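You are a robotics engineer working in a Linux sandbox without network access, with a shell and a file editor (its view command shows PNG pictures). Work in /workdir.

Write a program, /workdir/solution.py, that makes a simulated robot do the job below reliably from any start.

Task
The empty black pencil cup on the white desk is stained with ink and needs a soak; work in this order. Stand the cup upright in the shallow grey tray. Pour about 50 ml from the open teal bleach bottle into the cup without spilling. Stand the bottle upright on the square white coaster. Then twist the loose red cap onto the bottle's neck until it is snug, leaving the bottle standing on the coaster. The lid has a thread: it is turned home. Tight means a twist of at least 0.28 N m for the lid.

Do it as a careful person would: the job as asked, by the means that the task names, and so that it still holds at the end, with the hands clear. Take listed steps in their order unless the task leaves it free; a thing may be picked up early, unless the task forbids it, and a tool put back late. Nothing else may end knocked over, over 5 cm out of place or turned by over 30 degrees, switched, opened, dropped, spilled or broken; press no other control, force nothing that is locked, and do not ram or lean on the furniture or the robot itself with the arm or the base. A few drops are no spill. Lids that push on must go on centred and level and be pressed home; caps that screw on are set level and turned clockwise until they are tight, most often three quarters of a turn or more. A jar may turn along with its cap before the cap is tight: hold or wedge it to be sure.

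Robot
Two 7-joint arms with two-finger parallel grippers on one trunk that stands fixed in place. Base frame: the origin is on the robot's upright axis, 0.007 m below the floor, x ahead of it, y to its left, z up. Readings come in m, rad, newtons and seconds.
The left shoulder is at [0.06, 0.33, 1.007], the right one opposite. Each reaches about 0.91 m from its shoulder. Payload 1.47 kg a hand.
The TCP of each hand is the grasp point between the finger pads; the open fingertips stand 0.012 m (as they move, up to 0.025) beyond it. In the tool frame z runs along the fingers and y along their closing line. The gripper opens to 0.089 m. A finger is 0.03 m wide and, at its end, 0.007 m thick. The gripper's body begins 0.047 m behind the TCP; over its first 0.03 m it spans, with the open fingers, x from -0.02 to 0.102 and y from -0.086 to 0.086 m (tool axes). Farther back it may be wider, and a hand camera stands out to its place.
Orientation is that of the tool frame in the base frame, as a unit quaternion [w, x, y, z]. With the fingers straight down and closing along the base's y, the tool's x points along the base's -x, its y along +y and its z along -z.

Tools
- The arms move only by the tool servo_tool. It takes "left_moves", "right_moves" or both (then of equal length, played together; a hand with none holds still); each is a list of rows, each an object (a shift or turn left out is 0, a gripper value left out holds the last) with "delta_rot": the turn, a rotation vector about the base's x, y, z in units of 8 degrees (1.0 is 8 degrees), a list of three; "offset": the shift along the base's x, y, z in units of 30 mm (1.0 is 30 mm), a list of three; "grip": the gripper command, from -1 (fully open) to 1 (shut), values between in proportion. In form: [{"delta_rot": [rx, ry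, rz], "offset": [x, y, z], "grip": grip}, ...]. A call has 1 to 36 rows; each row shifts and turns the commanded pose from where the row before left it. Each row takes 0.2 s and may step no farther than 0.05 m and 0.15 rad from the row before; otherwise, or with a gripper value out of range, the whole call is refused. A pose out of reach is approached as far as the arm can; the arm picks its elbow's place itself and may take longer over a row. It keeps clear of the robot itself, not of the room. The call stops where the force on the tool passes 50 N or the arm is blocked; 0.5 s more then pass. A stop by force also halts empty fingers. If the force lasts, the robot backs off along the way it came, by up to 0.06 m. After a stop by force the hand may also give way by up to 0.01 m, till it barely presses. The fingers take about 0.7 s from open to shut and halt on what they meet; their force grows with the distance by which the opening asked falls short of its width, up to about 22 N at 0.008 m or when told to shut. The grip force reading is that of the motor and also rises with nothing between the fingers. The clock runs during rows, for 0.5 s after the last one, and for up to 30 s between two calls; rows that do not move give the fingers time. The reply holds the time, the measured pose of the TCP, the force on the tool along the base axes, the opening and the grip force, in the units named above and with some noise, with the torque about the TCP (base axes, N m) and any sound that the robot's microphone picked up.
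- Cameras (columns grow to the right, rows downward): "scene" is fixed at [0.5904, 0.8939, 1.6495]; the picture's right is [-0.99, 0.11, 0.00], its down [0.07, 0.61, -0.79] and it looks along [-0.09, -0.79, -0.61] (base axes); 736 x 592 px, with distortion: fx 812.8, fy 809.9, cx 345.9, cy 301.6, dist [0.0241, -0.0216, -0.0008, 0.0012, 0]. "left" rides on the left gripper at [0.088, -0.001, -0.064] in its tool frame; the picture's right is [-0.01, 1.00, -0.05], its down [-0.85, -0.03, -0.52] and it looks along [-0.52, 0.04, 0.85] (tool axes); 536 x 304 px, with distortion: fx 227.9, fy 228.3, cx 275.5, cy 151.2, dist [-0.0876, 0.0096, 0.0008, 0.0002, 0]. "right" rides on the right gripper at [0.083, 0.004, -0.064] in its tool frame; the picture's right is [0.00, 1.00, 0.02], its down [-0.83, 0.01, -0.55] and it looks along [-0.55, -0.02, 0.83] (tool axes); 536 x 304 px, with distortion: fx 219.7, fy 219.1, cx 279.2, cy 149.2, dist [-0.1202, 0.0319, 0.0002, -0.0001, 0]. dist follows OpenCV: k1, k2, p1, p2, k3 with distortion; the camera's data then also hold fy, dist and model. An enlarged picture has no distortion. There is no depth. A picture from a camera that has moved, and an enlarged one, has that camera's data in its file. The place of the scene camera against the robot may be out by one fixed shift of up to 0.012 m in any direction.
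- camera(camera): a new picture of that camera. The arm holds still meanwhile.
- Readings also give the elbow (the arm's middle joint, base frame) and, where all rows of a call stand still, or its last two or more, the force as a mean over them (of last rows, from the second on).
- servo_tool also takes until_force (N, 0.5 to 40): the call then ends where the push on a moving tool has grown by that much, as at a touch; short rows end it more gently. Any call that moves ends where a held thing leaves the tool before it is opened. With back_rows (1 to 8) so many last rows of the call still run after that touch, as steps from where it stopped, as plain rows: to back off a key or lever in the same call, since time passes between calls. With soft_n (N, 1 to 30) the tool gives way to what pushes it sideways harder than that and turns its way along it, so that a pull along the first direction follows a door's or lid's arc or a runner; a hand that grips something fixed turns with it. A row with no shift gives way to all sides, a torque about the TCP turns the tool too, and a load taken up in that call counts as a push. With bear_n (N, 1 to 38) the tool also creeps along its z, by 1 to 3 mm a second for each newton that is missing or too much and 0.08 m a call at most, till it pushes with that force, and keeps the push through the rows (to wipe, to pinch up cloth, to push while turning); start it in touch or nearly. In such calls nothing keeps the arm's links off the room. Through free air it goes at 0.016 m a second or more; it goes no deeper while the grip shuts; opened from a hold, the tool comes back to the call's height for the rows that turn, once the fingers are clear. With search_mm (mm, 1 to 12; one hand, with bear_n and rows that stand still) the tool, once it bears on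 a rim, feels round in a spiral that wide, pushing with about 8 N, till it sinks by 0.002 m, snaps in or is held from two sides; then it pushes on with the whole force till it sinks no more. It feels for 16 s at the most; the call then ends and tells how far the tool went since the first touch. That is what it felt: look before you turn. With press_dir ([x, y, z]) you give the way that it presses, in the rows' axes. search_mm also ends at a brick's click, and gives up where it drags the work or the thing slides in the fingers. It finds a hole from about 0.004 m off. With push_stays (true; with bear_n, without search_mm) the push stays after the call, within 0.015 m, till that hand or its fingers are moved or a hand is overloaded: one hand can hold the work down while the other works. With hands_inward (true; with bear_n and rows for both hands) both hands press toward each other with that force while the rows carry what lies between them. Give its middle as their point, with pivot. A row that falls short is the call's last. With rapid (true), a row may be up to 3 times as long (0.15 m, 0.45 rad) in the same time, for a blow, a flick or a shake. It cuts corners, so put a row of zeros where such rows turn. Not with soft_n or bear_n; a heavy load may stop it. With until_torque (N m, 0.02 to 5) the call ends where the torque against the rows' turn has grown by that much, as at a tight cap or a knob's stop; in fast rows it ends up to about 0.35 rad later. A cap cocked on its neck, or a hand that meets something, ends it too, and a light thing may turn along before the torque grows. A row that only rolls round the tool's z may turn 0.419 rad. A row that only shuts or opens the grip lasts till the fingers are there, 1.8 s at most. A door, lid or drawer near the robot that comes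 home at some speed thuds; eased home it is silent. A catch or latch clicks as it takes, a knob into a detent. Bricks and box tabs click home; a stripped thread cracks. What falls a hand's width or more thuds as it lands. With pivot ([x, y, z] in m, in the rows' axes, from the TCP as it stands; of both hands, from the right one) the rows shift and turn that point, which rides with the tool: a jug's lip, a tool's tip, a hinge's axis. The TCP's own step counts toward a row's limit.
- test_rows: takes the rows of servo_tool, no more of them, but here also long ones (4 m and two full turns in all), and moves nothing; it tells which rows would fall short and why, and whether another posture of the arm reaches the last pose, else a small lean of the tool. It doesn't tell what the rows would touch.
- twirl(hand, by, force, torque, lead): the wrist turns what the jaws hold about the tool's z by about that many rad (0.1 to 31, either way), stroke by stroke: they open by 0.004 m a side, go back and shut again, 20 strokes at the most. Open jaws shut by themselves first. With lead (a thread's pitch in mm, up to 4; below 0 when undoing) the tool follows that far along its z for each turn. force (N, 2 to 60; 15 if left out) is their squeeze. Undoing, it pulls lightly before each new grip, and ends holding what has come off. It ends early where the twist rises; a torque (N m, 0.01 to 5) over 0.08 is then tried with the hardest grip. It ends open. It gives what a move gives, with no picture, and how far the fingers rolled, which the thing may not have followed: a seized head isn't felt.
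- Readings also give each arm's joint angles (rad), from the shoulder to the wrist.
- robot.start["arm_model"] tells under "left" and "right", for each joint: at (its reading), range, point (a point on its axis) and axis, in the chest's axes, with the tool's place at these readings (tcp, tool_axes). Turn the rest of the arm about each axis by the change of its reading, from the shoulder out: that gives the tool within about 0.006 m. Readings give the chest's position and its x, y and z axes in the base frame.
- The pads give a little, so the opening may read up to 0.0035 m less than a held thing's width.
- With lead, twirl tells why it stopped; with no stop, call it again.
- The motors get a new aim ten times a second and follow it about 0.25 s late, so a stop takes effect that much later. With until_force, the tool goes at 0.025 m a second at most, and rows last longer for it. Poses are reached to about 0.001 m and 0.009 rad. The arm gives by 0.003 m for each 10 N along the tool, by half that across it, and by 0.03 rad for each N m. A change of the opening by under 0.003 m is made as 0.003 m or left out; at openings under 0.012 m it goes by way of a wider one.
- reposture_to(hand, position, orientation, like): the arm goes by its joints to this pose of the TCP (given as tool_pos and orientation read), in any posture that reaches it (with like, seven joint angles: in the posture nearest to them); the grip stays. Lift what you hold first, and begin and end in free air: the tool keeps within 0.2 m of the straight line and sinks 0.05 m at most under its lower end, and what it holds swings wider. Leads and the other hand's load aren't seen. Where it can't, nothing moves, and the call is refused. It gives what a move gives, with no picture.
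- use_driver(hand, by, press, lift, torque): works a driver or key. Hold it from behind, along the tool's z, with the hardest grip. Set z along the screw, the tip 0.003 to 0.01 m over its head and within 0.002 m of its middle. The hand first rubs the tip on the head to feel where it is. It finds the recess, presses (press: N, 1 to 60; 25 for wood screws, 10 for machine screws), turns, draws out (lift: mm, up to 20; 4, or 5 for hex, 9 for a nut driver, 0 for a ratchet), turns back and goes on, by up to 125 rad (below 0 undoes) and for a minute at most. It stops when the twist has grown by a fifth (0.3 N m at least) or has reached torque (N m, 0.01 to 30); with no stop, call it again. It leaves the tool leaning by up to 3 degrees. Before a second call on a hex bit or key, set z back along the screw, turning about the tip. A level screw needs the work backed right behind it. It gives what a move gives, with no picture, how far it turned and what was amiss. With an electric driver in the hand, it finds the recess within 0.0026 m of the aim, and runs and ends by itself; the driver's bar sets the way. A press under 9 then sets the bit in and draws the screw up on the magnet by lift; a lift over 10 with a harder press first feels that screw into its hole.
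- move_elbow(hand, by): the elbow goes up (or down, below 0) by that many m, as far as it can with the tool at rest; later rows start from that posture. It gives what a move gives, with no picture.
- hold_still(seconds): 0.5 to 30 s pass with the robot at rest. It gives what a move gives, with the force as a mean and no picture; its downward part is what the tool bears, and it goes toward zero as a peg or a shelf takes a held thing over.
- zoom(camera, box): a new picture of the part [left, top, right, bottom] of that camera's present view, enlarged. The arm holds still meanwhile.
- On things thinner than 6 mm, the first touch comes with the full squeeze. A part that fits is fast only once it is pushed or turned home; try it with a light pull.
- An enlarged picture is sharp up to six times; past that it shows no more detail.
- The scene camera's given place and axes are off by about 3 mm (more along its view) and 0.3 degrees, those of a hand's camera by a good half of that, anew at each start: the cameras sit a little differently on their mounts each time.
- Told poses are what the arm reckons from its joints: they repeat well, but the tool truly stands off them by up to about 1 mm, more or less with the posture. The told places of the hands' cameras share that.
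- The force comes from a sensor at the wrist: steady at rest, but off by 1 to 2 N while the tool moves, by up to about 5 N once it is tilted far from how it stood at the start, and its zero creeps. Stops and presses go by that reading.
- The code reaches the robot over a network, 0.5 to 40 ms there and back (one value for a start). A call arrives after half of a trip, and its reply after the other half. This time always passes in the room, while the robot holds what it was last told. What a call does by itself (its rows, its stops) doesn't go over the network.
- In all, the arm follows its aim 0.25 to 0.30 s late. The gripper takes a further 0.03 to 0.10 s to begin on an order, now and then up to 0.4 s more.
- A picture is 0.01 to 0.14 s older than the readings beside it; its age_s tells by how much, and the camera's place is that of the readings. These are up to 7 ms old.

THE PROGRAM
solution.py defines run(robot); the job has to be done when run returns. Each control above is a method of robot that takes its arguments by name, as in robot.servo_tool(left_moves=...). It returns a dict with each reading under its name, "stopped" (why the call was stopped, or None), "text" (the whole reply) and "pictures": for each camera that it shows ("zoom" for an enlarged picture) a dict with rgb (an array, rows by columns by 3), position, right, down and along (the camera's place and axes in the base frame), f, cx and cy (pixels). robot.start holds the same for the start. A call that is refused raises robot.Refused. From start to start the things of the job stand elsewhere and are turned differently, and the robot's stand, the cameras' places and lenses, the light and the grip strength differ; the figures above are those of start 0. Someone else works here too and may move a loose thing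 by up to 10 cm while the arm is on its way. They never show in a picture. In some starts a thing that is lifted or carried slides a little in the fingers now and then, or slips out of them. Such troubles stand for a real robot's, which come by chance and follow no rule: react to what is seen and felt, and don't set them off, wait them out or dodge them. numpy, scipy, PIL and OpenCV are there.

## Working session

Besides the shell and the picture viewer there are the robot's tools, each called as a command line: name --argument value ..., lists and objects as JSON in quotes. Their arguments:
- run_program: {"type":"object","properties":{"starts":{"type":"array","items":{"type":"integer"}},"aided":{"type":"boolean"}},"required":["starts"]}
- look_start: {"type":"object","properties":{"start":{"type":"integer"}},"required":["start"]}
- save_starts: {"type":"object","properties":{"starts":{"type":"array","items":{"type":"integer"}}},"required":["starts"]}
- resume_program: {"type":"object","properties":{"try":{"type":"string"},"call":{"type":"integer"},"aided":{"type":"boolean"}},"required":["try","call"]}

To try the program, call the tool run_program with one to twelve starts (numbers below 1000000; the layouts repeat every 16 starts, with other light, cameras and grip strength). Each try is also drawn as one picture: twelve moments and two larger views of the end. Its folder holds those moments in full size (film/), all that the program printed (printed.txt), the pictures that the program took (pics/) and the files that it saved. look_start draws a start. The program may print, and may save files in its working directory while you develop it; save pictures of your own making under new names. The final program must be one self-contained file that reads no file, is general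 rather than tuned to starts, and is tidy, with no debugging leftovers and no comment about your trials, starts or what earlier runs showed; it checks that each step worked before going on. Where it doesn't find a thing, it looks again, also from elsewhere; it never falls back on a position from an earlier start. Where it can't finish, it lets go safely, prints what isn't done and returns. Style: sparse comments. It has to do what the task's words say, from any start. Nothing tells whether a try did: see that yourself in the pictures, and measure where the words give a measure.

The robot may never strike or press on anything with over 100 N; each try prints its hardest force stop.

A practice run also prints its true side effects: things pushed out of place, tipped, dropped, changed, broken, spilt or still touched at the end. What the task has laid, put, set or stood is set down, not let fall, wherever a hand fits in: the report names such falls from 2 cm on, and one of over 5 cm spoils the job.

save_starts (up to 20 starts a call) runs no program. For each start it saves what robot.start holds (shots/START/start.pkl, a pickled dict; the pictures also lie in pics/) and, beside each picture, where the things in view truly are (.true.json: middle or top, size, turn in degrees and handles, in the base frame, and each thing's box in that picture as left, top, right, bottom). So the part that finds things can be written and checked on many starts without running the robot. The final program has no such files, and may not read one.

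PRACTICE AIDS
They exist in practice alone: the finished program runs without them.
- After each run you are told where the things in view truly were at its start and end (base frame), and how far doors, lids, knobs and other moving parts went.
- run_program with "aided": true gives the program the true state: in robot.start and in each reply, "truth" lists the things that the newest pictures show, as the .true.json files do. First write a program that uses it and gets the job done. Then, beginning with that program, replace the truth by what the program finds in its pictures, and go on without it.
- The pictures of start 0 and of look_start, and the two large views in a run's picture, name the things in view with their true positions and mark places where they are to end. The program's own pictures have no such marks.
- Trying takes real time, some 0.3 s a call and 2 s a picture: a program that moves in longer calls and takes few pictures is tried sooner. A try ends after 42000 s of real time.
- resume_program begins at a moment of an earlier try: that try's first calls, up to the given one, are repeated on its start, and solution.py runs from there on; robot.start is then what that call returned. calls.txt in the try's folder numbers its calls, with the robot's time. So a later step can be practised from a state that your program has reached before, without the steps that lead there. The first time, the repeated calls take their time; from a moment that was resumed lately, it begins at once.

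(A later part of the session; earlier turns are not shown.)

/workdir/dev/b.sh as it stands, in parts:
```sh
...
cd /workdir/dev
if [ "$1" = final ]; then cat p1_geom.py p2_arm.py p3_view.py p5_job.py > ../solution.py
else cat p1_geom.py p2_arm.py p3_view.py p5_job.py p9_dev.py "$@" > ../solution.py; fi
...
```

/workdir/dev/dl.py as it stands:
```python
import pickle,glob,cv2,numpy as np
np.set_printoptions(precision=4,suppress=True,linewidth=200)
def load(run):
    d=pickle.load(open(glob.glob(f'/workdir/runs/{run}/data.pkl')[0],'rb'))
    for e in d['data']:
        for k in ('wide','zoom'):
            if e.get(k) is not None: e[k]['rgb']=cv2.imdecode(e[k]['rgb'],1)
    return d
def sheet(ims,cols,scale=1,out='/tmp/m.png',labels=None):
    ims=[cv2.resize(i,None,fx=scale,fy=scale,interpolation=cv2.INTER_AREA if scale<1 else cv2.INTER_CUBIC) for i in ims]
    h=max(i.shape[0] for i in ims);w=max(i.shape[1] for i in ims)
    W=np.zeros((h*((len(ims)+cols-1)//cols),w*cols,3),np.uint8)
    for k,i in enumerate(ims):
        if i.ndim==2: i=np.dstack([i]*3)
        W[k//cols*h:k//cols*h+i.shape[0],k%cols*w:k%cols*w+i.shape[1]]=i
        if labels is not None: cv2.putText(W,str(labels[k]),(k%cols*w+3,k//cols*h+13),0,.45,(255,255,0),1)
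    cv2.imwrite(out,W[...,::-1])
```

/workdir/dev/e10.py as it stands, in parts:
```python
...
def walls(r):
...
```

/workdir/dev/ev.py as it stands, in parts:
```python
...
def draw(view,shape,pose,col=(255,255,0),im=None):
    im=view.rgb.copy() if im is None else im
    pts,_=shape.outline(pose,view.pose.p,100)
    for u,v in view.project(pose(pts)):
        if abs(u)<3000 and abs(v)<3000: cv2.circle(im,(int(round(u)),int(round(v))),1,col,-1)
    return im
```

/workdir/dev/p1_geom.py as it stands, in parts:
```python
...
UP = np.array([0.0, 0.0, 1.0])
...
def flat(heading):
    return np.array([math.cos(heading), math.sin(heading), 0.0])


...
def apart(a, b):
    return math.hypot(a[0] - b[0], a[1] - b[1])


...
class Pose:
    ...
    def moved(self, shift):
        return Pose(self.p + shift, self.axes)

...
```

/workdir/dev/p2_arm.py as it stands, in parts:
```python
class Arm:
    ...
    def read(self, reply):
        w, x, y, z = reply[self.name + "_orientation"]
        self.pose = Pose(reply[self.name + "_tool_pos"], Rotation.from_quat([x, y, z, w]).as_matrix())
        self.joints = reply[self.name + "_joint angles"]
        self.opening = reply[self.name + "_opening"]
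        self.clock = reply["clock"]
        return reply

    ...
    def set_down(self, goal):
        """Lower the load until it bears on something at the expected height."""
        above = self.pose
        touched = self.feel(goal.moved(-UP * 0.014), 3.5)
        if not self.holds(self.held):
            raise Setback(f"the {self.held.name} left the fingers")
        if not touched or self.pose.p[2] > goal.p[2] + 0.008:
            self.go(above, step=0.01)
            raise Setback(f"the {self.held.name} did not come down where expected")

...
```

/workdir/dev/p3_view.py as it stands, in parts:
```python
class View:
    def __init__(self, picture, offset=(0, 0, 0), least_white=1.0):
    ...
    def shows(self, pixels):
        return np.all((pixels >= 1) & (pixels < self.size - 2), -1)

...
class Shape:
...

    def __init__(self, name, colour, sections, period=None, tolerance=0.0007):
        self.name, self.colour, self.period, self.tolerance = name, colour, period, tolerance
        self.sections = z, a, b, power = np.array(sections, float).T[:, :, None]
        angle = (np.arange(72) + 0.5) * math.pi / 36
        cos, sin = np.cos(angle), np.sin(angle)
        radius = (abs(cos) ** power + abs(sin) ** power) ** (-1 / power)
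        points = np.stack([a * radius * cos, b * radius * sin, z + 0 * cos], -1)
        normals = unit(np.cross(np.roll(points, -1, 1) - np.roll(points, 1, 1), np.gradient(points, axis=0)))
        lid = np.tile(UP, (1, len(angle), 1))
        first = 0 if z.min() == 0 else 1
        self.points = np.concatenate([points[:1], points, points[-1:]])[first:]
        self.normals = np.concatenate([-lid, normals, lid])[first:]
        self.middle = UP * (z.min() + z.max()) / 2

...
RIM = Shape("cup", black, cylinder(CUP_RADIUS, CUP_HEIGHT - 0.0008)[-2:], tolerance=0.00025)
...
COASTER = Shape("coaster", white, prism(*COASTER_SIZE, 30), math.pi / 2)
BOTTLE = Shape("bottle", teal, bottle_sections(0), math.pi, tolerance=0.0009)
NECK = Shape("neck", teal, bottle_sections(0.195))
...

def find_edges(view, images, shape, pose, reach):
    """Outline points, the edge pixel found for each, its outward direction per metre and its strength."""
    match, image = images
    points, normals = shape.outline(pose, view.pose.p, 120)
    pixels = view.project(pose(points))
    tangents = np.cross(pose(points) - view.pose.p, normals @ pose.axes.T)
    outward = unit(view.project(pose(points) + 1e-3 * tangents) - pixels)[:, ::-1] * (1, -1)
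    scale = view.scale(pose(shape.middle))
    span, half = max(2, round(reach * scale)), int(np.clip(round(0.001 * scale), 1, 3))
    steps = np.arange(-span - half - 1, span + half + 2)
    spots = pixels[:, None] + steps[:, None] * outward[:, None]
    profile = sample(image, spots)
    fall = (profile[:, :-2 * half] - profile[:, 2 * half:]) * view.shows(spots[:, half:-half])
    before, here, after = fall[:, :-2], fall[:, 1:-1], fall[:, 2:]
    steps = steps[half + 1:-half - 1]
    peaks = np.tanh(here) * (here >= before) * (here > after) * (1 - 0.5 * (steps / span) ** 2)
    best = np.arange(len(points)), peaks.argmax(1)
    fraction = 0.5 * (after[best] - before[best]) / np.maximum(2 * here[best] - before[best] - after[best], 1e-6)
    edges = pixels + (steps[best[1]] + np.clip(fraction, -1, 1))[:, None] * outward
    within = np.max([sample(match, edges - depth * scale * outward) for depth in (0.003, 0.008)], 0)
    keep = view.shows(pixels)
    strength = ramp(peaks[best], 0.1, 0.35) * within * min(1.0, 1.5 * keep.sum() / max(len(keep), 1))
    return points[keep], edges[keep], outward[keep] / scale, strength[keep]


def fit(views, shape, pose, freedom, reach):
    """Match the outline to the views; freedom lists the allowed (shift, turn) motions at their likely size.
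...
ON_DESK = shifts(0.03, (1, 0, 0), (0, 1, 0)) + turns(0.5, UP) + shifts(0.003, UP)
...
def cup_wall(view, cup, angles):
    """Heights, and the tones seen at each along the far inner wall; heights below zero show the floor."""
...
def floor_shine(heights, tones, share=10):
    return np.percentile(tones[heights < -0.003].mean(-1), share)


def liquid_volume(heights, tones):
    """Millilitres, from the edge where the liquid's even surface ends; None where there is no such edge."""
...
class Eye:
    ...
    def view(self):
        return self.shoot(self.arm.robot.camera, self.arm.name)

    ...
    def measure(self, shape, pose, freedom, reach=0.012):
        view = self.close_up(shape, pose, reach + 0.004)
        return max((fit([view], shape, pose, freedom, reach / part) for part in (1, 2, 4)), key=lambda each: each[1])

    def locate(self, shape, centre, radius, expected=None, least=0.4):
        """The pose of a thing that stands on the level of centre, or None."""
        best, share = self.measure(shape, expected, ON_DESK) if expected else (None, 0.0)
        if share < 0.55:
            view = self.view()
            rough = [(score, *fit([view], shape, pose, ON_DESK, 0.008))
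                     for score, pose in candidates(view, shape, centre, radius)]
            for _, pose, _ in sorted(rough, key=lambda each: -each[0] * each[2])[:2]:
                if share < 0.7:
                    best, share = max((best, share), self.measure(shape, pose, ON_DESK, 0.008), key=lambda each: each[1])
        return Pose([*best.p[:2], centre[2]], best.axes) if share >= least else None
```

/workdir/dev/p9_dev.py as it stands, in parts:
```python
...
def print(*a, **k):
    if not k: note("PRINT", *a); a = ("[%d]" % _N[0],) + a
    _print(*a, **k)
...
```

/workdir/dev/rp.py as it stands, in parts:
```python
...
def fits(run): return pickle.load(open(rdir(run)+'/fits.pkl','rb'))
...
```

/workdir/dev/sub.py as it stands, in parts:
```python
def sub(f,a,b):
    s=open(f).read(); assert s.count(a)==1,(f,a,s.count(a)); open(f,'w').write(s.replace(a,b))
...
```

```bash
cd /workdir/dev; echo ------; cat p9_dev.py; echo ------; cat v2.py; echo -----; cat e11.py; echo -----; cat sub.py lv.sh rp.py ed.py; ls /workdir; ls /workdir/runs | tail -30
```

```text
------


# ---- development logging only ----
import pickle, sys, traceback
np.set_printoptions(precision=4, suppress=True, linewidth=220)
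_LOG = open("log.txt", "w"); _FITS = []; _TRUTH = {}; _N = [0]; _T0 = [0.0]; _CLOCK = [0.0]
_KEYS = {"cup": ("pencil cup", .095), "tray": ("stone tray", .02), "bottle": ("bleach bottle", .263), "neck": ("bleach bottle", .263),
         "coaster": ("transfer coaster", .007), "cap": ("lid", .028), "finger": ("-", 0)}
def note(*a): print(*a, file=_LOG, flush=True)
def _watch(r):
    for t in r.get("truth") or []:
        t = dict(t); t.setdefault("tilt", 0); t.setdefault("yaw", 0); t["n"] = _N[0]
        if "centre" not in t: continue
        if t["name"] not in [k for k, _ in _KEYS.values()]: t["name"] += str(t.get("size"))
        o = _TRUTH.get(t["name"])
        if o and (np.linalg.norm(np.subtract(o["centre"], t["centre"])) > 0.003 or abs(o["tilt"] - t["tilt"]) > 2):
            note("      TRUE moved", t["name"], t["centre"], t["yaw"], t["tilt"])
        _TRUTH[t["name"]] = t
def _where():
    names = [f.name for f in traceback.extract_stack() if f.name in vars(Job)]
    return ">".join(n for n in names if n not in ("attempt", "__init__"))
class _Robot:
    def __init__(self, robot): self._r = robot; self.start = robot.start; self.Refused = robot.Refused; _watch(robot.start)
    def __getattr__(self, name):
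        f = getattr(self._r, name)
        def call(**k):
            cpu = time.process_time() - _T0[0]
            try: r = f(**k)
            except self.Refused as e:
                note("REFUSED", name, e); raise
            finally: _T0[0] = time.process_time()
            _N[0] += 1; _CLOCK[0] = r.get("clock", _CLOCK[0])
            h = k.get("hand") or k.get("camera") or ("right" if "right_moves" in k else "left")
            if name in ("camera", "zoom"): note(_N[0], "cpu%.1f" % cpu if cpu > .5 else "", name, h, _where())
            else:
                opts = {a: (len(b) if a.endswith("moves") else b) for a, b in k.items() if a not in ("hand", "position", "orientation", "like")}
                note(_N[0], "%.1f" % _CLOCK[0], "cpu%.1f" % cpu if cpu > .5 else "", name.replace("servo_tool", ""), " ".join("%s=%s" % (a.replace("_moves", ""), b) for a, b in opts.items()), r[h + "_tool_pos"], "open", r[h + "_opening"], "F", r.get(h + "_mean force") or r[h + "_wrist_force"],
                     "STOP " + str(r["stopped"])[:110] if r["stopped"] else "", r.get("fingers rolled", ""), _where())
                extra = {a: b for a, b in r.items() if not a.startswith(("left", "right", "chest", "stopped")) and a not in ("clock", "text", "stopped", "pictures", "truth", "fingers rolled")}
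                if extra: note("      extra", extra)
            _watch(r)
            return r
        return call
_fit = fit
def fit(views, shape, pose, freedom, reach):
    p, share = _fit(views, shape, pose, freedom, reach)
    key, h = _KEYS[shape.name]; t = _TRUTH.get(key); err = ""
    if t and t["n"] == _N[0]:
        err = "ERR %s yaw %.0f tilt %.1f/%s" % (((p(UP * h / 2) - t["centre"]) * 1e3).round(1), math.degrees(wrap(p.yaw - rad(t["yaw"]), shape.period or 1e-6)), math.degrees(p.tilt), t["tilt"])
    same = _FITS and _FITS[-1]["n"] == _N[0] and np.linalg.norm(_FITS[-1]["got"][0] - p.p) < 0.001 and abs(_FITS[-1]["share"] - share) < .06
    if not same: note("    fit#%d" % len(_FITS), shape.name, "share %.2f" % share, p.p, "yaw %.0f tilt %.1f" % (math.degrees(p.yaw), math.degrees(p.tilt)), "d", ((p(shape.middle) - pose(shape.middle)) * 1e3).round(1), err)
    _FITS.append(dict(n=_N[0], shape=[k for k, v in globals().items() if v is shape][0], guess=(pose.p, pose.axes), freedom=freedom, reach=reach, got=(p.p, p.axes), share=share, truth=t, where=_where()))
    return p, share
_pooled = Job.pooled
def _log_pooled(self, wall):
    p = _pooled(self, wall); v = liquid_volume(*wall)
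    note("    level", (v and round(v, 1)) if p else "-", "raw", v, "shine %.2f/%.2f" % (floor_shine(*wall), floor_shine(*wall, 60)), "tilt %.2f" % math.degrees(math.atan2(abs(self.left.pose.axes[2, 1]), -self.left.pose.axes[2, 0])), "poured %.1f" % self.poured)
    return p
Job.pooled = _log_pooled
_print = print
def print(*a, **k):
    if not k: note("PRINT", *a); a = ("[%d]" % _N[0],) + a
    _print(*a, **k)
_run = run
def run(robot):
    try: _run(_Robot(robot))
    finally: pickle.dump(_FITS, open("fits.pkl", "wb"))
------
def tones(self):
    smooth = cv2.GaussianBlur(self.rgb.astype(np.float32), (0, 0), 0.8)
    pale = smooth[::4, ::4].reshape(-1, 3)
    pale = np.median(pale[pale.min(1) >= np.percentile(pale.min(1), 70)], 0) + 1
    cast = np.clip(pale / pale.mean(), 0.85, 1.15)
    return np.moveaxis(np.log(smooth / (self.white * cast) + 0.05), -1, 0)
View.tones = tones
-----
"""refit recorded close-ups from truth-perturbed guesses: e11.py SHAPE [variant.py]"""
from rp import *
import rp, ev, collections, re
from multiprocessing import Pool
H={'BOTTLE':.263,'CUP':.095,'CAP':.028,'TRAY':.02,'COASTER':.007,'RIM':.095}
name=sys.argv[1]; G=fit.__globals__
for v in sys.argv[2:]: exec(open(v).read(),G)
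def one(r):
    out=[];seen=set(); pm=picmap(r); cnt=collections.Counter()
    for f in fits(r):
        t=f['truth']
        if f['shape']!=name or f['n'] in seen or not t or t['n']!=f['n'] or 'zoom' not in pm[f['n']] or f['where']=='survey': continue
        seen.add(f['n']); g=Pose(*f['guess'])
        if np.linalg.norm(g(UP*H[name]/2)-t['centre'])>.02 or t['tilt']>150: continue
        sh=G[name]
        if sh.period and abs(wrap(g.yaw-rad(t['yaw']),sh.period))>.2 and t['tilt']<10: g=Pose(g.p,turn(UP*rad(t['yaw']+3)))
        w=re.sub('>look|>confirm|>find|pour>take_bottle>|place_cup>|close_bottle>','',f['where']); cnt[w]+=1
        if cnt[w]>2: continue
        V=G['View'](pic(r,f['n']))
        p,s=max((fit([V],sh,g,f['freedom'],k) for k in (.012,.005)),key=lambda e:e[1])
        out.append((w,r,f['n'],s,(p(UP*H[name]/2)-t['centre'])*1e3,abs(math.degrees(wrap(p.yaw-rad(t['yaw']),sh.period or 1e-6))),abs(math.degrees(p.tilt)-t['tilt'])))
    if out:
        m=np.median([o[4] for o in out],0); out=[o[:4]+(o[4]-m,)+o[5:] for o in out]
    return out
runs=[os.path.basename(d) for d in sorted(glob.glob('/workdir/runs/0*')) if os.path.basename(d)>='022' and os.path.exists(d+'/fits.pkl')]
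R=collections.defaultdict(list)
for o in sum(Pool(2).map(one,runs),[]): R[o[0]].append(o)
for w,L in R.items():
    s=np.array([o[3] for o in L]); e=np.array([np.linalg.norm(o[4]) for o in L])
    print(w[-30:].ljust(30),len(L),'share min %.2f med %.2f'%(s.min(),np.median(s)),'err med %.1f max %.1f'%(np.median(e),e.max()),'yaw %.0f'%max(o[5] for o in L),'tilt %.1f'%max(o[6] for o in L),*L[s.argmin()][1:3],*L[e.argmax()][1:3])
-----
def sub(f,a,b):
    s=open(f).read(); assert s.count(a)==1,(f,a,s.count(a)); open(f,'w').write(s.replace(a,b))
def block(f,start,end,new):
    s=open(f).read(); i=s.index(start); j=s.index(end,i+1) if end else len(s); open(f,'w').write(s[:i]+new+s[j:])
#!/bin/sh
# level readings, twirls and setbacks of runs
for r in "$@"; do d=$(ls -d ../runs/$r ../runs/*_start$r 2>/dev/null | tail -1); echo "== $d"
awk '/level/{printf "%s@%.1f ", $2, $8} /twirl/{match($0,/[0-9.]+ close_bottle/); printf "| twirl %s ", substr($0,RSTART,RLENGTH-13)} /search_mm/{printf "| SEARCH "} /PRINT/{printf "\n%s\n",$0}' $d/log.txt
echo "trickle steps: $(grep -c 'zoom right pour>trickle' $d/log.txt) pictures: $(grep -cE ' (zoom|camera) ' $d/log.txt)"; done
"""replay helpers: pic(run, call), fits(run); CLI: rp.py RUN cols scale call... | f<fit#>..."""
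from ev import *
import json,os
def rdir(run): return sorted(glob.glob(f'/workdir/runs/{run}')+glob.glob(f'/workdir/runs/*_start{run}'))[-1]
def picmap(run):
    d=rdir(run); calls=[int(l.split()[0]) for l in open(d+'/calls.txt') if l.split()[3] in ('camera','zoom')]
    files=sorted((f for f in glob.glob(d+'/pics/*.png') if not os.path.basename(f).startswith('000')),key=lambda f:int(os.path.basename(f).split('_')[0]))
    calls=calls[len(calls)-len(files):]
    return dict(zip(calls,files))
def pic(run,n):
    f=picmap(run)[n]; j=json.load(open(f[:-4]+'.json')); j['rgb']=cv2.imread(f)[...,::-1].copy(); return j
def fits(run): return pickle.load(open(rdir(run)+'/fits.pkl','rb'))
if __name__=='__main__':
    ims=[];lab=[]; run=None
    for a in sys.argv[3:]:
        if ':' in a: run,a=a.split(':')
        if a[0]=='f':
            f=fits(run)[int(a[1:])]; V=View(pic(run,f['n'])); sh=globals()[f['shape']]
            ims.append(draw(V,sh,Pose(*f['got']),im=draw(V,sh,Pose(*f['guess']),(0,160,255)))); lab.append(f"{run} {a} n{f['n']} {f['share']:.2f}")
        elif a[0]=='m': ims.append(cv2.imread(sorted(glob.glob(rdir(run)+'/film/*'))[int(a[1:])])[...,::-1].copy()); lab.append(f'{run} {a}')
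        else: ims.append(pic(run,int(a))['rgb']); lab.append(f'{run} {a}')
    sheet(ims,int(sys.argv[1]),float(sys.argv[2]),labels=lab)
"""ed.py cols scale RUN:n ... : refit and draw found edges (green ok, red weak, blue off); yellow = truth outline"""
from rp import *
H={'BOTTLE':.263,'CUP':.095,'CAP':.028,'TRAY':.02,'COASTER':.007,'RIM':.095}
ims=[];lab=[]
for a in sys.argv[3:]:
    r,n=a.split(':'); f=[f for f in fits(r) if f['n']==int(n)][0]; sh=globals()[f['shape']]; V=View(pic(r,f['n']))
    p,s=max((fit([V],sh,Pose(*f['guess']),f['freedom'],k) for k in (.012,.005)),key=lambda e:e[1])
    im=V.rgb.copy(); pts,e,o,st=find_edges(V,sh.colour(V.tones(),V.scale(p(sh.middle))),sh,p,.004); q=V.project(p(pts))
    miss=np.sum((q-e)*o,1)
    for u,v,k,m in zip(q,e,st,miss):
        cv2.circle(im,tuple(int(x+.5) for x in u),1,(255,0,0) if k<.5 else (0,255,0) if abs(m)<1.5*max(sh.tolerance,.8/V.scale(p(sh.middle))) else (255,255,0),-1)
    ims.append(im); lab.append('%s %.2f'%(a,s))
sheet(ims,int(sys.argv[1]),float(sys.argv[2]),labels=lab)
__pycache__
dev
pics
runs
shots
solution.py
start0
019_start2
020_start2
022_start2
022_start5
023_start4
023_start7
023_start8
023_start9
024_start8
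025_start4
026_start10
026_start11
026_start12
026_start13
026_start14
026_start15
026_start16
026_start17
026_start19
026_start22
027_start13
028_start13
029_start18
029_start20
029_start21
029_start23
029_start25
029_start27
029_start28
029_start29
```

View /tmp/m.png

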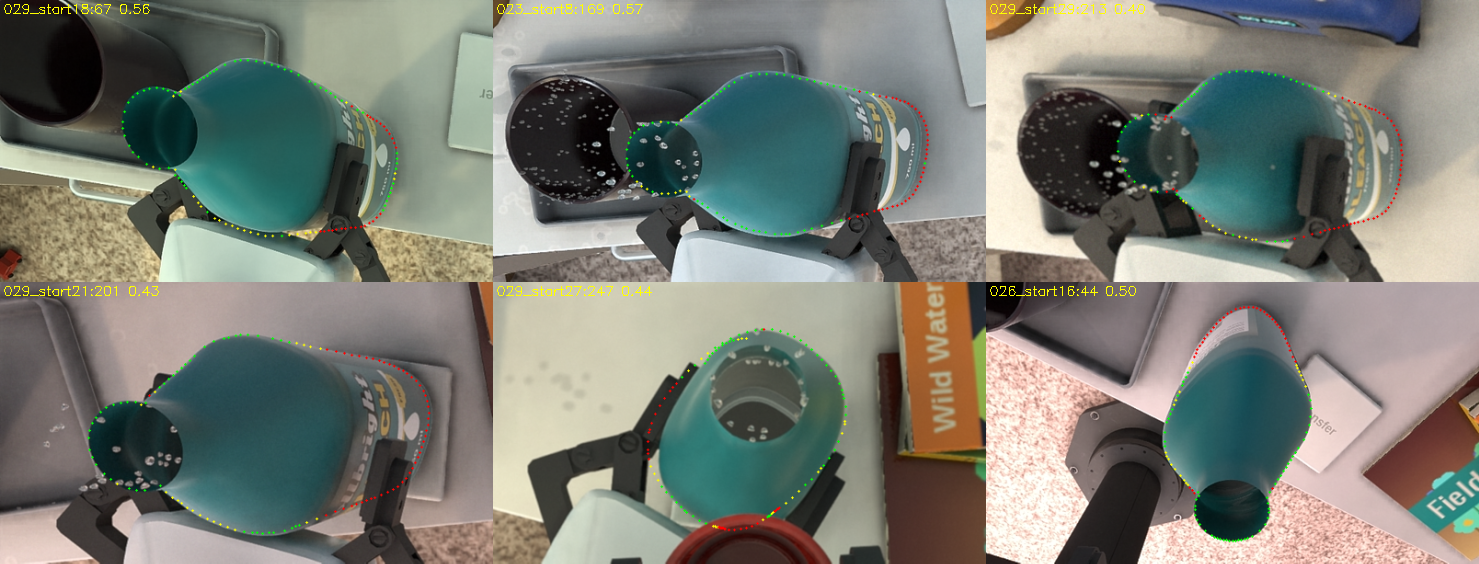

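```bash
cd /workdir/dev; cat > /tmp/ed1.py <<'E'
from sub import *
sub('p3_view.py','''        smooth = cv2.GaussianBlur(self.rgb.astype(np.float32), (0, 0), 0.8)
        return np.moveaxis(np.log(smooth / self.white + 0.05), -1, 0)''','''        smooth = cv2.GaussianBlur(self.rgb.astype(np.float32), (0, 0), 0.8)
        some = smooth[::4, ::4].reshape(-1, 3)
        pale = np.median(some[some.min(1) >= np.percentile(some.min(1), 70)], 0) + 1
        cast = np.clip(pale / pale.mean(), 0.85, 1.15)
        return np.moveaxis(np.log(smooth / (self.white * cast) + 0.05), -1, 0)''')
E
cat e10.py; cat ev.py | head -40
```

```text
from rp import *
def walls(r):
    c=f'/tmp/walls_{r}.pkl'
    if not os.path.exists(c):
        out=[];cup=None
        for f in fits(r):
            if f['shape']=='RIM':
                V=View(pic(r,f['n'])); cup,q=fit([V],RIM,Pose(*f['guess']),ON_DESK[:2],.006)
                out.append((f['n'],f['where'].endswith('inspect_cup'),pic(r,f['n']),cup.p))
        pickle.dump(out,open(c,'wb'))
    return pickle.load(open(c,'rb'))
def lv(h,t,th=.16,q=50):
    surface=np.median(t[h<-0.004],(0,1))
    off=np.linalg.norm(t-surface,axis=-1)>th
    off[h<-0.004]=False; off[-1]=True
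    e=h[off.argmax(0)]*math.pi*CUP_BORE**2*1e6
    return np.percentile(e,q), np.subtract(*np.percentile(e,(75,25)))
if __name__=='__main__':
  for r in sys.argv[1:]:
    print('==',r)
    for n,rest,p,c in walls(r):
        V=View(p); h,t=cup_wall(V,Pose(c),(-5,45))
        if floor_shine(h,t)<-1.4: continue
        o=liquid_volume(h,t)
        print(n,'*' if rest else ' ','old',o and round(o),' '.join('%5.1f(%2.0f)'%lv(h,t,th) for th in (.15,.22,.3)), ' '.join('%5.1f(%2.0f)'%lv(*cup_wall(V,Pose(c),(-35,35)),th) for th in (.15,.22,.3)) if rest else '')
from dl import *
import sys,time
for f in ('p1_geom','p2_arm','p3_view'): exec(open(f'/workdir/dev/{f}.py').read())
SH={s.name:s for s in (CUP,CAP,TRAY,COASTER,BOTTLE,NECK)}
def draw(view,shape,pose,col=(255,255,0),im=None):
    im=view.rgb.copy() if im is None else im
    pts,_=shape.outline(pose,view.pose.p,100)
    for u,v in view.project(pose(pts)):
        if abs(u)<3000 and abs(v)<3000: cv2.circle(im,(int(round(u)),int(round(v))),1,col,-1)
    return im
```

```bash
cd /workdir/dev; cat > e12.py <<'E'
from e10 import *
from multiprocessing import Pool
old=View.tones; G=fit.__globals__; exec(open('v2.py').read(),G); new=View.tones
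def one(r):
    D=[]
    for n,rest,p,c in walls(r):
        row=[]
        for t in (old,new):
            View.tones=t; V=View(p); cup,q=fit([V],RIM,Pose(c),ON_DESK[:2],.006); w=cup_wall(V,Pose(c),(-20,40) if rest else (5,45))
            row+=[q,floor_shine(*w),(liquid_volume(*w) or -1) if floor_shine(*w)>-1.4 else 0,apart(cup.p,c)*1e3]
        D.append(row)
    if not D: return r
    D=np.array(D); d=D[:,4:]-D[:,:4]
    return '%s share min %.2f->%.2f shine d %.3f vol d %.1f pos %.1f'%(r,D[:,0].min(),D[:,4].min(),abs(d[:,1]).max(),abs(d[:,2]).max(),D[:,7].max())
runs=[os.path.basename(d) for d in sorted(glob.glob('/workdir/runs/02[69]*')) if os.path.exists(d+'/fits.pkl')]
print('\n'.join(Pool(2).map(one,runs)))
E
time python3 e12.py
```

```text
026_start10 share min 0.68->0.68 shine d 0.001 vol d 0.0 pos 0.2
026_start11 share min 0.77->0.77 shine d 0.003 vol d 0.0 pos 0.1
026_start12
026_start13 share min 0.67->0.68 shine d 0.002 vol d 0.0 pos 0.5
026_start14 share min 0.84->0.83 shine d 0.002 vol d 0.0 pos 0.1
026_start15 share min 0.38->0.33 shine d 0.002 vol d 0.0 pos 3.2
026_start16 share min 0.69->0.69 shine d 0.005 vol d 0.0 pos 0.1
026_start17 share min 0.56->0.56 shine d 0.002 vol d 0.0 pos 0.1
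026_start19 share min 0.67->0.68 shine d 0.002 vol d 0.9 pos 0.3
026_start22 share min 0.63->0.65 shine d 0.004 vol d 0.0 pos 0.2
029_start18 share min 0.53->0.54 shine d 0.003 vol d 0.0 pos 3.9
029_start20 share min 0.58->0.59 shine d 0.002 vol d 0.0 pos 0.4
029_start21 share min 0.71->0.68 shine d 0.005 vol d 0.0 pos 0.6
029_start23
029_start25 share min 0.57->0.58 shine d 0.002 vol d 0.0 pos 0.2
029_start27 share min 0.77->0.77 shine d 0.004 vol d 0.0 pos 0.2
029_start28 share min 0.62->0.62 shine d 0.000 vol d 0.0 pos 0.3
029_start29 share min 0.69->0.68 shine d 0.004 vol d 0.0 pos 0.6
real	0m15.394s
user	0m25.892s
sys	0m1.288s
```

```bash
cd /workdir/dev; python3 - <<'E'
exec(open('/tmp/ed1.py').read())
E
cat > /tmp/t.py <<'E'
import sys; sys.path.insert(0,'/workdir/dev')
from e10 import *
ims=[];lab=[]
for r in ('026_start15','029_start18'):
    W=walls(r); m=np.median([w[3] for w in W],0)
    for n,rest,p,c in W:
        V=View(p); o=[fit([V],RIM,Pose(m),ON_DESK[:2],k) for k in (.006,.002)]
        if apart(o[0][0].p,m)>.0007 or apart(c,m)>.0007:
            print(r,n,rest,[(round(apart(a.p,m)*1e3,1),round(b,2)) for a,b in o],round(apart(c,m)*1e3,1)); ims.append(draw(V,RIM,o[0][0])); lab.append(f'{r} {n}')
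if ims: sheet(ims,3,1,labels=lab)
E
python3 /tmp/t.py
```

```text
026_start15 100 False [(0.3, 0.83), (0.3, 0.83)] 3.6
026_start15 112 False [(0.3, 0.78), (0.3, 0.78)] 3.8
026_start15 118 False [(0.3, 0.77), (0.3, 0.77)] 3.4
026_start15 122 True [(0.6, 0.67), (0.6, 0.7)] 3.7
026_start15 138 True [(0.5, 0.65), (0.5, 0.65)] 3.7
029_start18 70 True [(0.3, 0.73), (0.3, 0.73)] 3.5
029_start18 123 True [(0.5, 0.72), (0.5, 0.72)] 3.6
029_start18 133 False [(0.1, 0.66), (0.1, 0.61)] 1.1
029_start18 136 False [(0.2, 0.64), (0.2, 0.64)] 4.0
029_start18 146 True [(0.2, 0.57), (0.2, 0.57)] 3.4
```

```bash
cd /workdir/dev; for r in 026_start15 029_start18; do grep -A3 'zoom right pour>inspect_cup' ../runs/$r/log.txt | grep -E 'zoom|fit#' | cut -c1-170; grep PRINT ../runs/$r/log.txt; done; python3 - <<'E'
from rp import *
for r,ns in (('026_start15',(122,138)),('029_start18',(70,123,146))):
    for i,f in enumerate(fits(r)):
        if f['n'] in ns: print(r,i,f['n'])
E
```

```text
72  zoom right pour>inspect_cup>confirm>look
    fit#91 cup share 0.61 [0.6121 0.0709 0.7475] yaw 1 tilt 0.0 d [-2.8 -1.3  0.5] ERR [-1.9 -1.1  2. ] yaw 0 tilt 0.0/0
73  zoom right pour>inspect_cup
    fit#94 cup share 0.78 [0.6133 0.0708 0.7469] yaw 1 tilt 0.0 d [ 1.1 -0.1  0. ] ERR [-0.7 -1.2  1.4] yaw 0 tilt 0.0/0
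121  zoom right pour>inspect_cup>confirm>look
    fit#125 cup share 0.60 [0.6125 0.0704 0.7475] yaw 1 tilt 0.0 d [ 0.3 -0.5  0.6] ERR [-1.5 -1.6  2. ] yaw -0 tilt 0.0/0
122  zoom right pour>inspect_cup
    fit#128 cup share 0.74 [0.6132 0.0711 0.7469] yaw 1 tilt 0.0 d [0.8 0.7 0. ] ERR [-0.8 -0.9  1.4] yaw -0 tilt 0.0/0
137  zoom right pour>inspect_cup>confirm>look
    fit#137 cup share 0.59 [0.6127 0.0706 0.7475] yaw 1 tilt 0.0 d [0.2 0.1 0.6] ERR [-1.3 -1.4  2. ] yaw -0 tilt 0.0/0
138  zoom right pour>inspect_cup
    fit#140 cup share 0.80 [0.6132 0.071  0.7469] yaw 1 tilt 0.0 d [0.6 0.5 0. ] ERR [-0.8 -1.   1.4] yaw -0 tilt 0.0/0
PRINT Done; the cup holds about 51 ml.
69  zoom right pour>inspect_cup>confirm>look
    fit#81 cup share 0.65 [0.6348 0.16   0.7646] yaw 7 tilt 0.0 d [-0.9 -0.4  1.6] ERR [-1.2 -1.   1.1] yaw 0 tilt 0.0/0
70  zoom right pour>inspect_cup
    fit#84 cup share 0.80 [0.6362 0.1611 0.7631] yaw 7 tilt 0.0 d [1.3 1.1 0. ] ERR [ 0.2  0.1 -0.4] yaw -0 tilt 0.0/0
122  zoom right pour>inspect_cup>confirm>look
    fit#117 cup share 0.67 [0.6346 0.1603 0.7646] yaw 6 tilt 0.0 d [-0.2  0.3  1.5] ERR [-1.4 -0.7  1.1] yaw -0 tilt 0.0/0
123  zoom right pour>inspect_cup
    fit#120 cup share 0.69 [0.6361 0.1614 0.7631] yaw 6 tilt 0.0 d [1.5 1.1 0. ] ERR [ 0.1  0.4 -0.4] yaw -0 tilt 0.0/0
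145  zoom right pour>inspect_cup>confirm>look
    fit#133 cup share 0.67 [0.6347 0.1604 0.7646] yaw 4 tilt 0.0 d [0.1 0.1 1.6] ERR [-1.3 -0.6  1.1] yaw -0 tilt 0.0/0
146  zoom right pour>inspect_cup
    fit#136 cup share 0.77 [0.6359 0.1612 0.7631] yaw 4 tilt 0.0 d [1.2 0.9 0. ] ERR [-0.1  0.2 -0.4] yaw -0 tilt 0.0/0
PRINT Done; the cup holds about 50 ml.
026_start15 128 122
026_start15 140 138
029_start18 84 70
029_start18 120 123
029_start18 136 146
```

```bash
cd /workdir/dev; cat > e13.py <<'E'
from e10 import *
from multiprocessing import Pool
def one(r):
    W=walls(r); out=[]
    if not W: return out
    m=np.median([w[3] for w in W],0); rng=np.random.default_rng(0)
    for n,rest,p,c in W:
        if not rest: continue
        V=View(p); ref=fit([V],RIM,Pose(m),ON_DESK[:2],.002)[0]
        for k in range(6):
            g=ref.moved(flat(rng.uniform(0,7))*rng.uniform(.001,.0045))
            a=fit([V],RIM,g,ON_DESK[:2],.006)
            b=max((fit([V],RIM,g,ON_DESK[:2],.012/q) for q in (1,2,4)),key=lambda e:e[1])
            d=max((fit([V],RIM,g.moved(.003*flat(q*math.pi/2)),ON_DESK[:2],.006) for q in range(4)),key=lambda e:e[1])
            out.append([apart(x[0].p,ref.p)*1e3 for x in (a,b,d)])
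    return out
runs=[os.path.basename(d) for d in sorted(glob.glob('/workdir/runs/02[369]*')) if os.path.exists(d+'/fits.pkl')]
D=np.array(sum(Pool(2).map(one,runs),[])); print(len(D),(D>1).sum(0),(D>.3).sum(0),np.median(D,0))
E
time python3 e13.py
```

```text
318 [0 0 0] [13 12 13] [0.0023 0.015  0.0023]
real	0m20.596s
user	0m32.867s
sys	0m4.213s
```

```bash
cd /workdir/dev; python3 - <<'E'
s=open('p3_view.py').read(); i=s.index('def find_edges'); j=s.index('def fit(')
f=s[i:j].replace("    keep = view.shows(pixels)\n","    within = np.maximum(within, points[:, 2] < (0.155 if shape is BOTTLE else 0))\n    keep = view.shows(pixels)\n")
open('v3.py','w').write(f)
E
python3 e11.py BOTTLE; echo; python3 e11.py BOTTLE v3.py
```

```text
survey                         48 share min 0.62 med 0.97 err med 2.6 max 10.9 yaw 8 tilt 0.0 026_start12 3 029_start18 3
face_bottle                    45 share min 0.91 med 1.00 err med 0.8 max 2.4 yaw 1 tilt 0.0 029_start21 41 026_start12 48
face_bottle>approach           42 share min 0.52 med 0.74 err med 2.7 max 5.0 yaw 9 tilt 0.0 026_start16 44 026_start10 47
confirm                        24 share min 0.39 med 1.00 err med 0.7 max 2.0 yaw 3 tilt 0.0 022_start5 218 022_start5 218
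approach                       44 share min 0.97 med 1.00 err med 0.6 max 1.3 yaw 1 tilt 0.0 026_start14 58 023_start8 60
pour>check_load                44 share min 0.51 med 0.62 err med 2.7 max 11.7 yaw 4 tilt 3.1 029_start18 67 029_start18 67
stand_bottle>check_load        44 share min 0.43 med 0.62 err med 5.5 max 9.2 yaw 6 tilt 3.0 029_start29 213 023_start8 169
stand_bottle                   42 share min 0.43 med 0.53 err med 2.3 max 4.1 yaw 3 tilt 0.0 029_start21 201 029_start18 181
seat_cap                       26 share min 0.46 med 0.84 err med 1.0 max 2.9 yaw 14 tilt 2.0 029_start27 247 029_start27 247
clear_hands                    18 share min 1.00 med 1.00 err med 0.7 max 1.7 yaw 1 tilt 0.0 023_start8 206 026_start11 186

survey                         48 share min 0.65 med 0.97 err med 2.7 max 11.2 yaw 12 tilt 0.0 026_start12 3 029_start18 3
face_bottle                    45 share min 0.91 med 1.00 err med 0.8 max 2.4 yaw 1 tilt 0.0 029_start21 41 026_start12 48
face_bottle>approach           42 share min 0.57 med 0.75 err med 2.8 max 5.1 yaw 11 tilt 0.0 022_start2 41 026_start10 47
confirm                        24 share min 0.42 med 1.00 err med 0.7 max 3.0 yaw 6 tilt 0.0 022_start5 218 022_start5 218
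approach                       44 share min 0.97 med 1.00 err med 0.6 max 1.2 yaw 1 tilt 0.0 026_start14 58 023_start8 60
pour>check_load                44 share min 0.63 med 0.74 err med 2.5 max 4.8 yaw 3 tilt 2.7 022_start5 79 023_start8 71
stand_bottle>check_load        44 share min 0.43 med 0.75 err med 5.4 max 9.5 yaw 6 tilt 3.2 029_start21 189 023_start8 169
stand_bottle                   42 share min 0.53 med 0.60 err med 2.4 max 4.2 yaw 8 tilt 0.0 029_start21 203 029_start18 179
seat_cap                       26 share min 0.76 med 0.84 err med 1.0 max 2.5 yaw 2 tilt 2.0 029_start27 249 023_start7 158
clear_hands                    18 share min 1.00 med 1.00 err med 0.7 max 1.6 yaw 1 tilt 0.0 023_start8 206 026_start11 186
```

```bash
cd /workdir/dev; python3 - <<'E'
from sub import *
sub('p3_view.py','''    def __init__(self, name, colour, sections, period=None, tolerance=0.0007):
        self.name, self.colour, self.period, self.tolerance = name, colour, period, tolerance
''','''    def __init__(self, name, colour, sections, period=None, tolerance=0.0007, label_top=0.0):
        self.name, self.colour, self.period = name, colour, period
        self.tolerance, self.label_top = tolerance, label_top
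''')
sub('p3_view.py',"    keep = view.shows(pixels)\n","    within[points[:, 2] < shape.label_top] = 1\n    keep = view.shows(pixels)\n")
sub('p3_view.py',"math.pi, tolerance=0.0009)","math.pi, tolerance=0.0009, label_top=0.155)")
sub('p3_view.py','''                if share < 0.7:
                    best, share = max((best, share), self.measure(shape, pose, ON_DESK, 0.008), key=lambda each: each[1])
''','''                if share < 0.7:
                    other, other_share = self.measure(shape, pose, ON_DESK, 0.008)
                    if other_share > share + (0.12 if share >= least else 0):
                        best, share = other, other_share
''')
E
(cat e11.py; echo "for o in R['stand_bottle>check_load'][:30]: print(o[1],o[2],'%.2f'%o[3],o[4].round(1),'%.0f %.1f'%o[5:])") > /tmp/e.py; cp /tmp/e.py e14.py; python3 e14.py BOTTLE | tail -30
```

```text
022_start2 143 0.77 [ 0.3  3.3 -3.4] 1 1.0
022_start2 146 0.80 [ 0.4  2.7 -2.4] 0 0.5
022_start5 178 0.79 [ 0.2  3.8 -5.7] 1 0.5
022_start5 181 0.78 [-0.   2.2 -4. ] 1 1.4
023_start4 155 0.68 [ 0.   1.2 -6.8] 0 0.5
023_start4 158 0.72 [ 0.   0.  -4.3] 1 2.6
023_start7 137 0.74 [ 0.5  3.  -5.6] 1 1.4
023_start7 140 0.69 [ 1.   2.3 -4.8] 1 1.2
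023_start8 169 0.74 [ 0.1  2.7 -9.1] 0 3.2
023_start8 172 0.65 [ 1.   3.9 -6.7] 0 1.9
023_start9 140 0.78 [-0.1  0.8 -1.1] 1 0.4
023_start9 143 0.72 [-0.8  0.3  2.2] 1 0.7
026_start10 155 0.73 [ 0.3  3.4 -4.3] 4 0.8
026_start10 158 0.73 [ 1.1  3.  -3.2] 4 0.5
026_start11 149 0.77 [ 0.3  2.5 -5.5] 1 1.5
026_start11 152 0.76 [ 0.3  2.6 -6.7] 1 0.8
026_start13 159 0.75 [-0.4  2.5 -3.2] 0 0.4
026_start13 162 0.75 [ 1.2  0.8 -4.5] 0 0.4
026_start14 134 0.77 [ 0.   2.9 -5.1] 1 1.1
026_start14 137 0.79 [ 1.2  3.2 -4.4] 0 0.7
026_start15 159 0.80 [ 1.7  3.8 -6.8] 0 0.8
026_start15 162 0.72 [ 2.6  1.7 -4.6] 0 1.2
026_start16 171 0.74 [ 0.6  3.4 -5.6] 1 0.8
026_start16 174 0.74 [ 0.7  2.6 -4.9] 1 0.5
026_start17 148 0.69 [ 1.1  2.8 -3.6] 6 0.8
026_start17 151 0.78 [ 0.9  3.2 -3. ] 5 1.4
026_start19 175 0.77 [ 0.   2.8 -5.4] 1 1.2
026_start19 178 0.75 [ 1.6  2.5 -5. ] 1 1.1
026_start22 167 0.77 [-0.3  2.8 -4.4] 4 0.7
026_start22 170 0.87 [-0.5  3.1 -4.2] 3 0.8
```

```bash
cd /workdir/dev; python3 - <<'E'
from sub import *
sub('p2_arm.py',"goal.moved(-UP * 0.014), 3.5","goal.moved(-UP * 0.02), 3.5")
E
ls ../runs/029_start20 ../runs/029_start20/film; grep -nE 'take_cup|TRUE|PRINT' ../runs/029_start20/log.txt | cut -c1-190 | head -50
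```

```text
../runs/029_start20:
calls.txt
film
film.png
fits.pkl
log.txt
pics
printed.txt
solution.py

../runs/029_start20/film:
00_0s.png
01_19s.png
02_38s.png
03_49s.png
04_69s.png
05_86s.png
06_107s.png
07_126s.png
08_149s.png
09_167s.png
10_201s.png
11_257s.png
18:9 10.1   right=6 [0.5292, -0.0856, 1.1635] open 0.0887 F [0.2, 0.1, 0.2]   place_cup>take_cup>watch
19:10  camera right place_cup>take_cup>find>look
24:11 cpu3.7 zoom right place_cup>take_cup>find>look
26:12 17.8  reposture_to  [0.4995, 0.2601, 1.1506] open 0.0887 F [0.0, -0.4, 0.4]   place_cup>take_cup
27:13  camera left place_cup>take_cup>look
32:14  zoom left place_cup>take_cup>look
34:15 18.9   right=1 [0.5482, -0.0872, 1.1637] open 0.0887 F [0.2, 0.4, 0.1]   place_cup>take_cup>watch
35:16 20.1   left=1 [0.4997, 0.26, 1.15] open 0.022 F [0.27, -0.19, 0.12]   place_cup>take_cup
36:17 22.6   left=9 [0.6715, 0.1746, 0.9261] open 0.0217 F [0.4, -0.2, 0.0]   place_cup>take_cup>approach
37:18  zoom left place_cup>take_cup>approach>confirm>look
39:19 23.6   left=2 [0.7261, 0.1858, 0.8913] open 0.0217 F [0.6, -0.4, 0.4]   place_cup>take_cup>approach
40:      TRUE moved pencil cup [0.828, 0.162, 0.805] -104.0 0
41:20  zoom left place_cup>take_cup>approach>confirm>look
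45:PRINT Setback: the cup is no longer where it was.
47:      TRUE moved pencil cup [0.839, 0.162, 0.805] -104.0 0
51:25 28.8   right=1 [0.528, -0.0857, 1.1628] open 0.0887 F [0.2, 0.0, -0.1]   place_cup>take_cup>watch
52:26  zoom right place_cup>take_cup>find>look
54:27 31.5   left=9 [0.4993, 0.2597, 1.1507] open 0.0217 F [0.2, -0.1, 0.1]   place_cup>take_cup
55:28  zoom left place_cup>take_cup>look
59:29 32.3   right=1 [0.5485, -0.0874, 1.164] open 0.0887 F [0.0, -0.3, 0.2]   place_cup>take_cup>watch
60:30 33.1   left=1 [0.4995, 0.2599, 1.1508] open 0.0217 F [0.18, -0.27, 0.05]   place_cup>take_cup
61:31 35.8   left=10 [0.7258, 0.1769, 0.9265] open 0.0217 F [0.4, -0.2, 0.1]   place_cup>take_cup>approach
62:32  zoom left place_cup>take_cup>approach>confirm>look
64:33 37.6   left=2 [0.7797, 0.1895, 0.8908] open 0.0217 F [0.4, -0.4, 0.0]   place_cup>take_cup>approach
65:      TRUE moved desk lamp[0.241, 0.144, 0.319] [0.761, 0.22, 0.917] -85.0 0
66:      TRUE moved desk lamp power switchNone [0.703, 0.261, 0.792] 0 0
67:34  zoom left place_cup>take_cup>approach>confirm>look
69:35 38.6   left=1 [0.7841, 0.1901, 0.8888] open 0.0217 F [0.4, -0.3, -0.1]   place_cup>take_cup>approach
70:36 43.4   left=17 until_force=5 [0.8253, 0.1996, 0.8615] open 0.0217 F [0.3, -0.4, 0.2]   place_cup>take_cup>approach
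71:37  zoom left place_cup>take_cup>approach>confirm>look
73:38 44.4   left=1 [0.8252, 0.1997, 0.8614] open 0.0077 F [0.32, -0.29, 0.14]   place_cup>take_cup
74:39 46.4   left=7 [0.7656, 0.1936, 0.9014] open 0.0071 F [1.2, 0.6, -11.2]   place_cup>take_cup
75:      TRUE moved pencil cup [0.779, 0.156, 0.846] -106.0 2
76:      TRUE moved stone tray [0.587, 0.088, 0.768] -83.0 0
77:      TRUE moved desk lamp[0.241, 0.144, 0.319] [0.715, 0.206, 0.931] -92.0 9
78:      TRUE moved desk lamp power switchNone [0.646, 0.242, 0.81] 0 0
87:      TRUE moved pencil cup [0.599, 0.092, 0.84] -102.0 3
88:      TRUE moved stone tray [0.584, 0.087, 0.768] -82.0 0
89:      TRUE moved desk lamp power switchNone [0.668, 0.243, 0.889] 0 0
90:      TRUE moved cd player play buttonNone [0.694, 0.039, 0.861] 0 0
91:      TRUE moved cd player skip buttonNone [0.697, 0.013, 0.861] 0 0
92:      TRUE moved cd player stop buttonNone [0.705, -0.071, 0.861] 0 0
93:      TRUE moved desk lamp[0.241, 0.144, 0.319] [0.794, 0.21, 0.829] -89.0 90
94:      TRUE moved cd player lidNone [0.782, -0.013, 0.888] 0 0
95:      TRUE moved cd player[0.195, 0.165, 0.113] [0.769, -0.014, 0.814] -84.0 0
112:      TRUE moved pencil cup [0.585, 0.089, 0.843] -102.0 1
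118:      TRUE moved pencil cup [0.584, 0.088, 0.81] -103.0 1
150:      TRUE moved bleach bottle [0.579, -0.075, 0.889] 167.0 0
174:      TRUE moved bleach bottle [0.581, -0.076, 0.915] 167.0 0
186:      TRUE moved bleach bottle [0.581, -0.084, 0.918] 167.0 0
```

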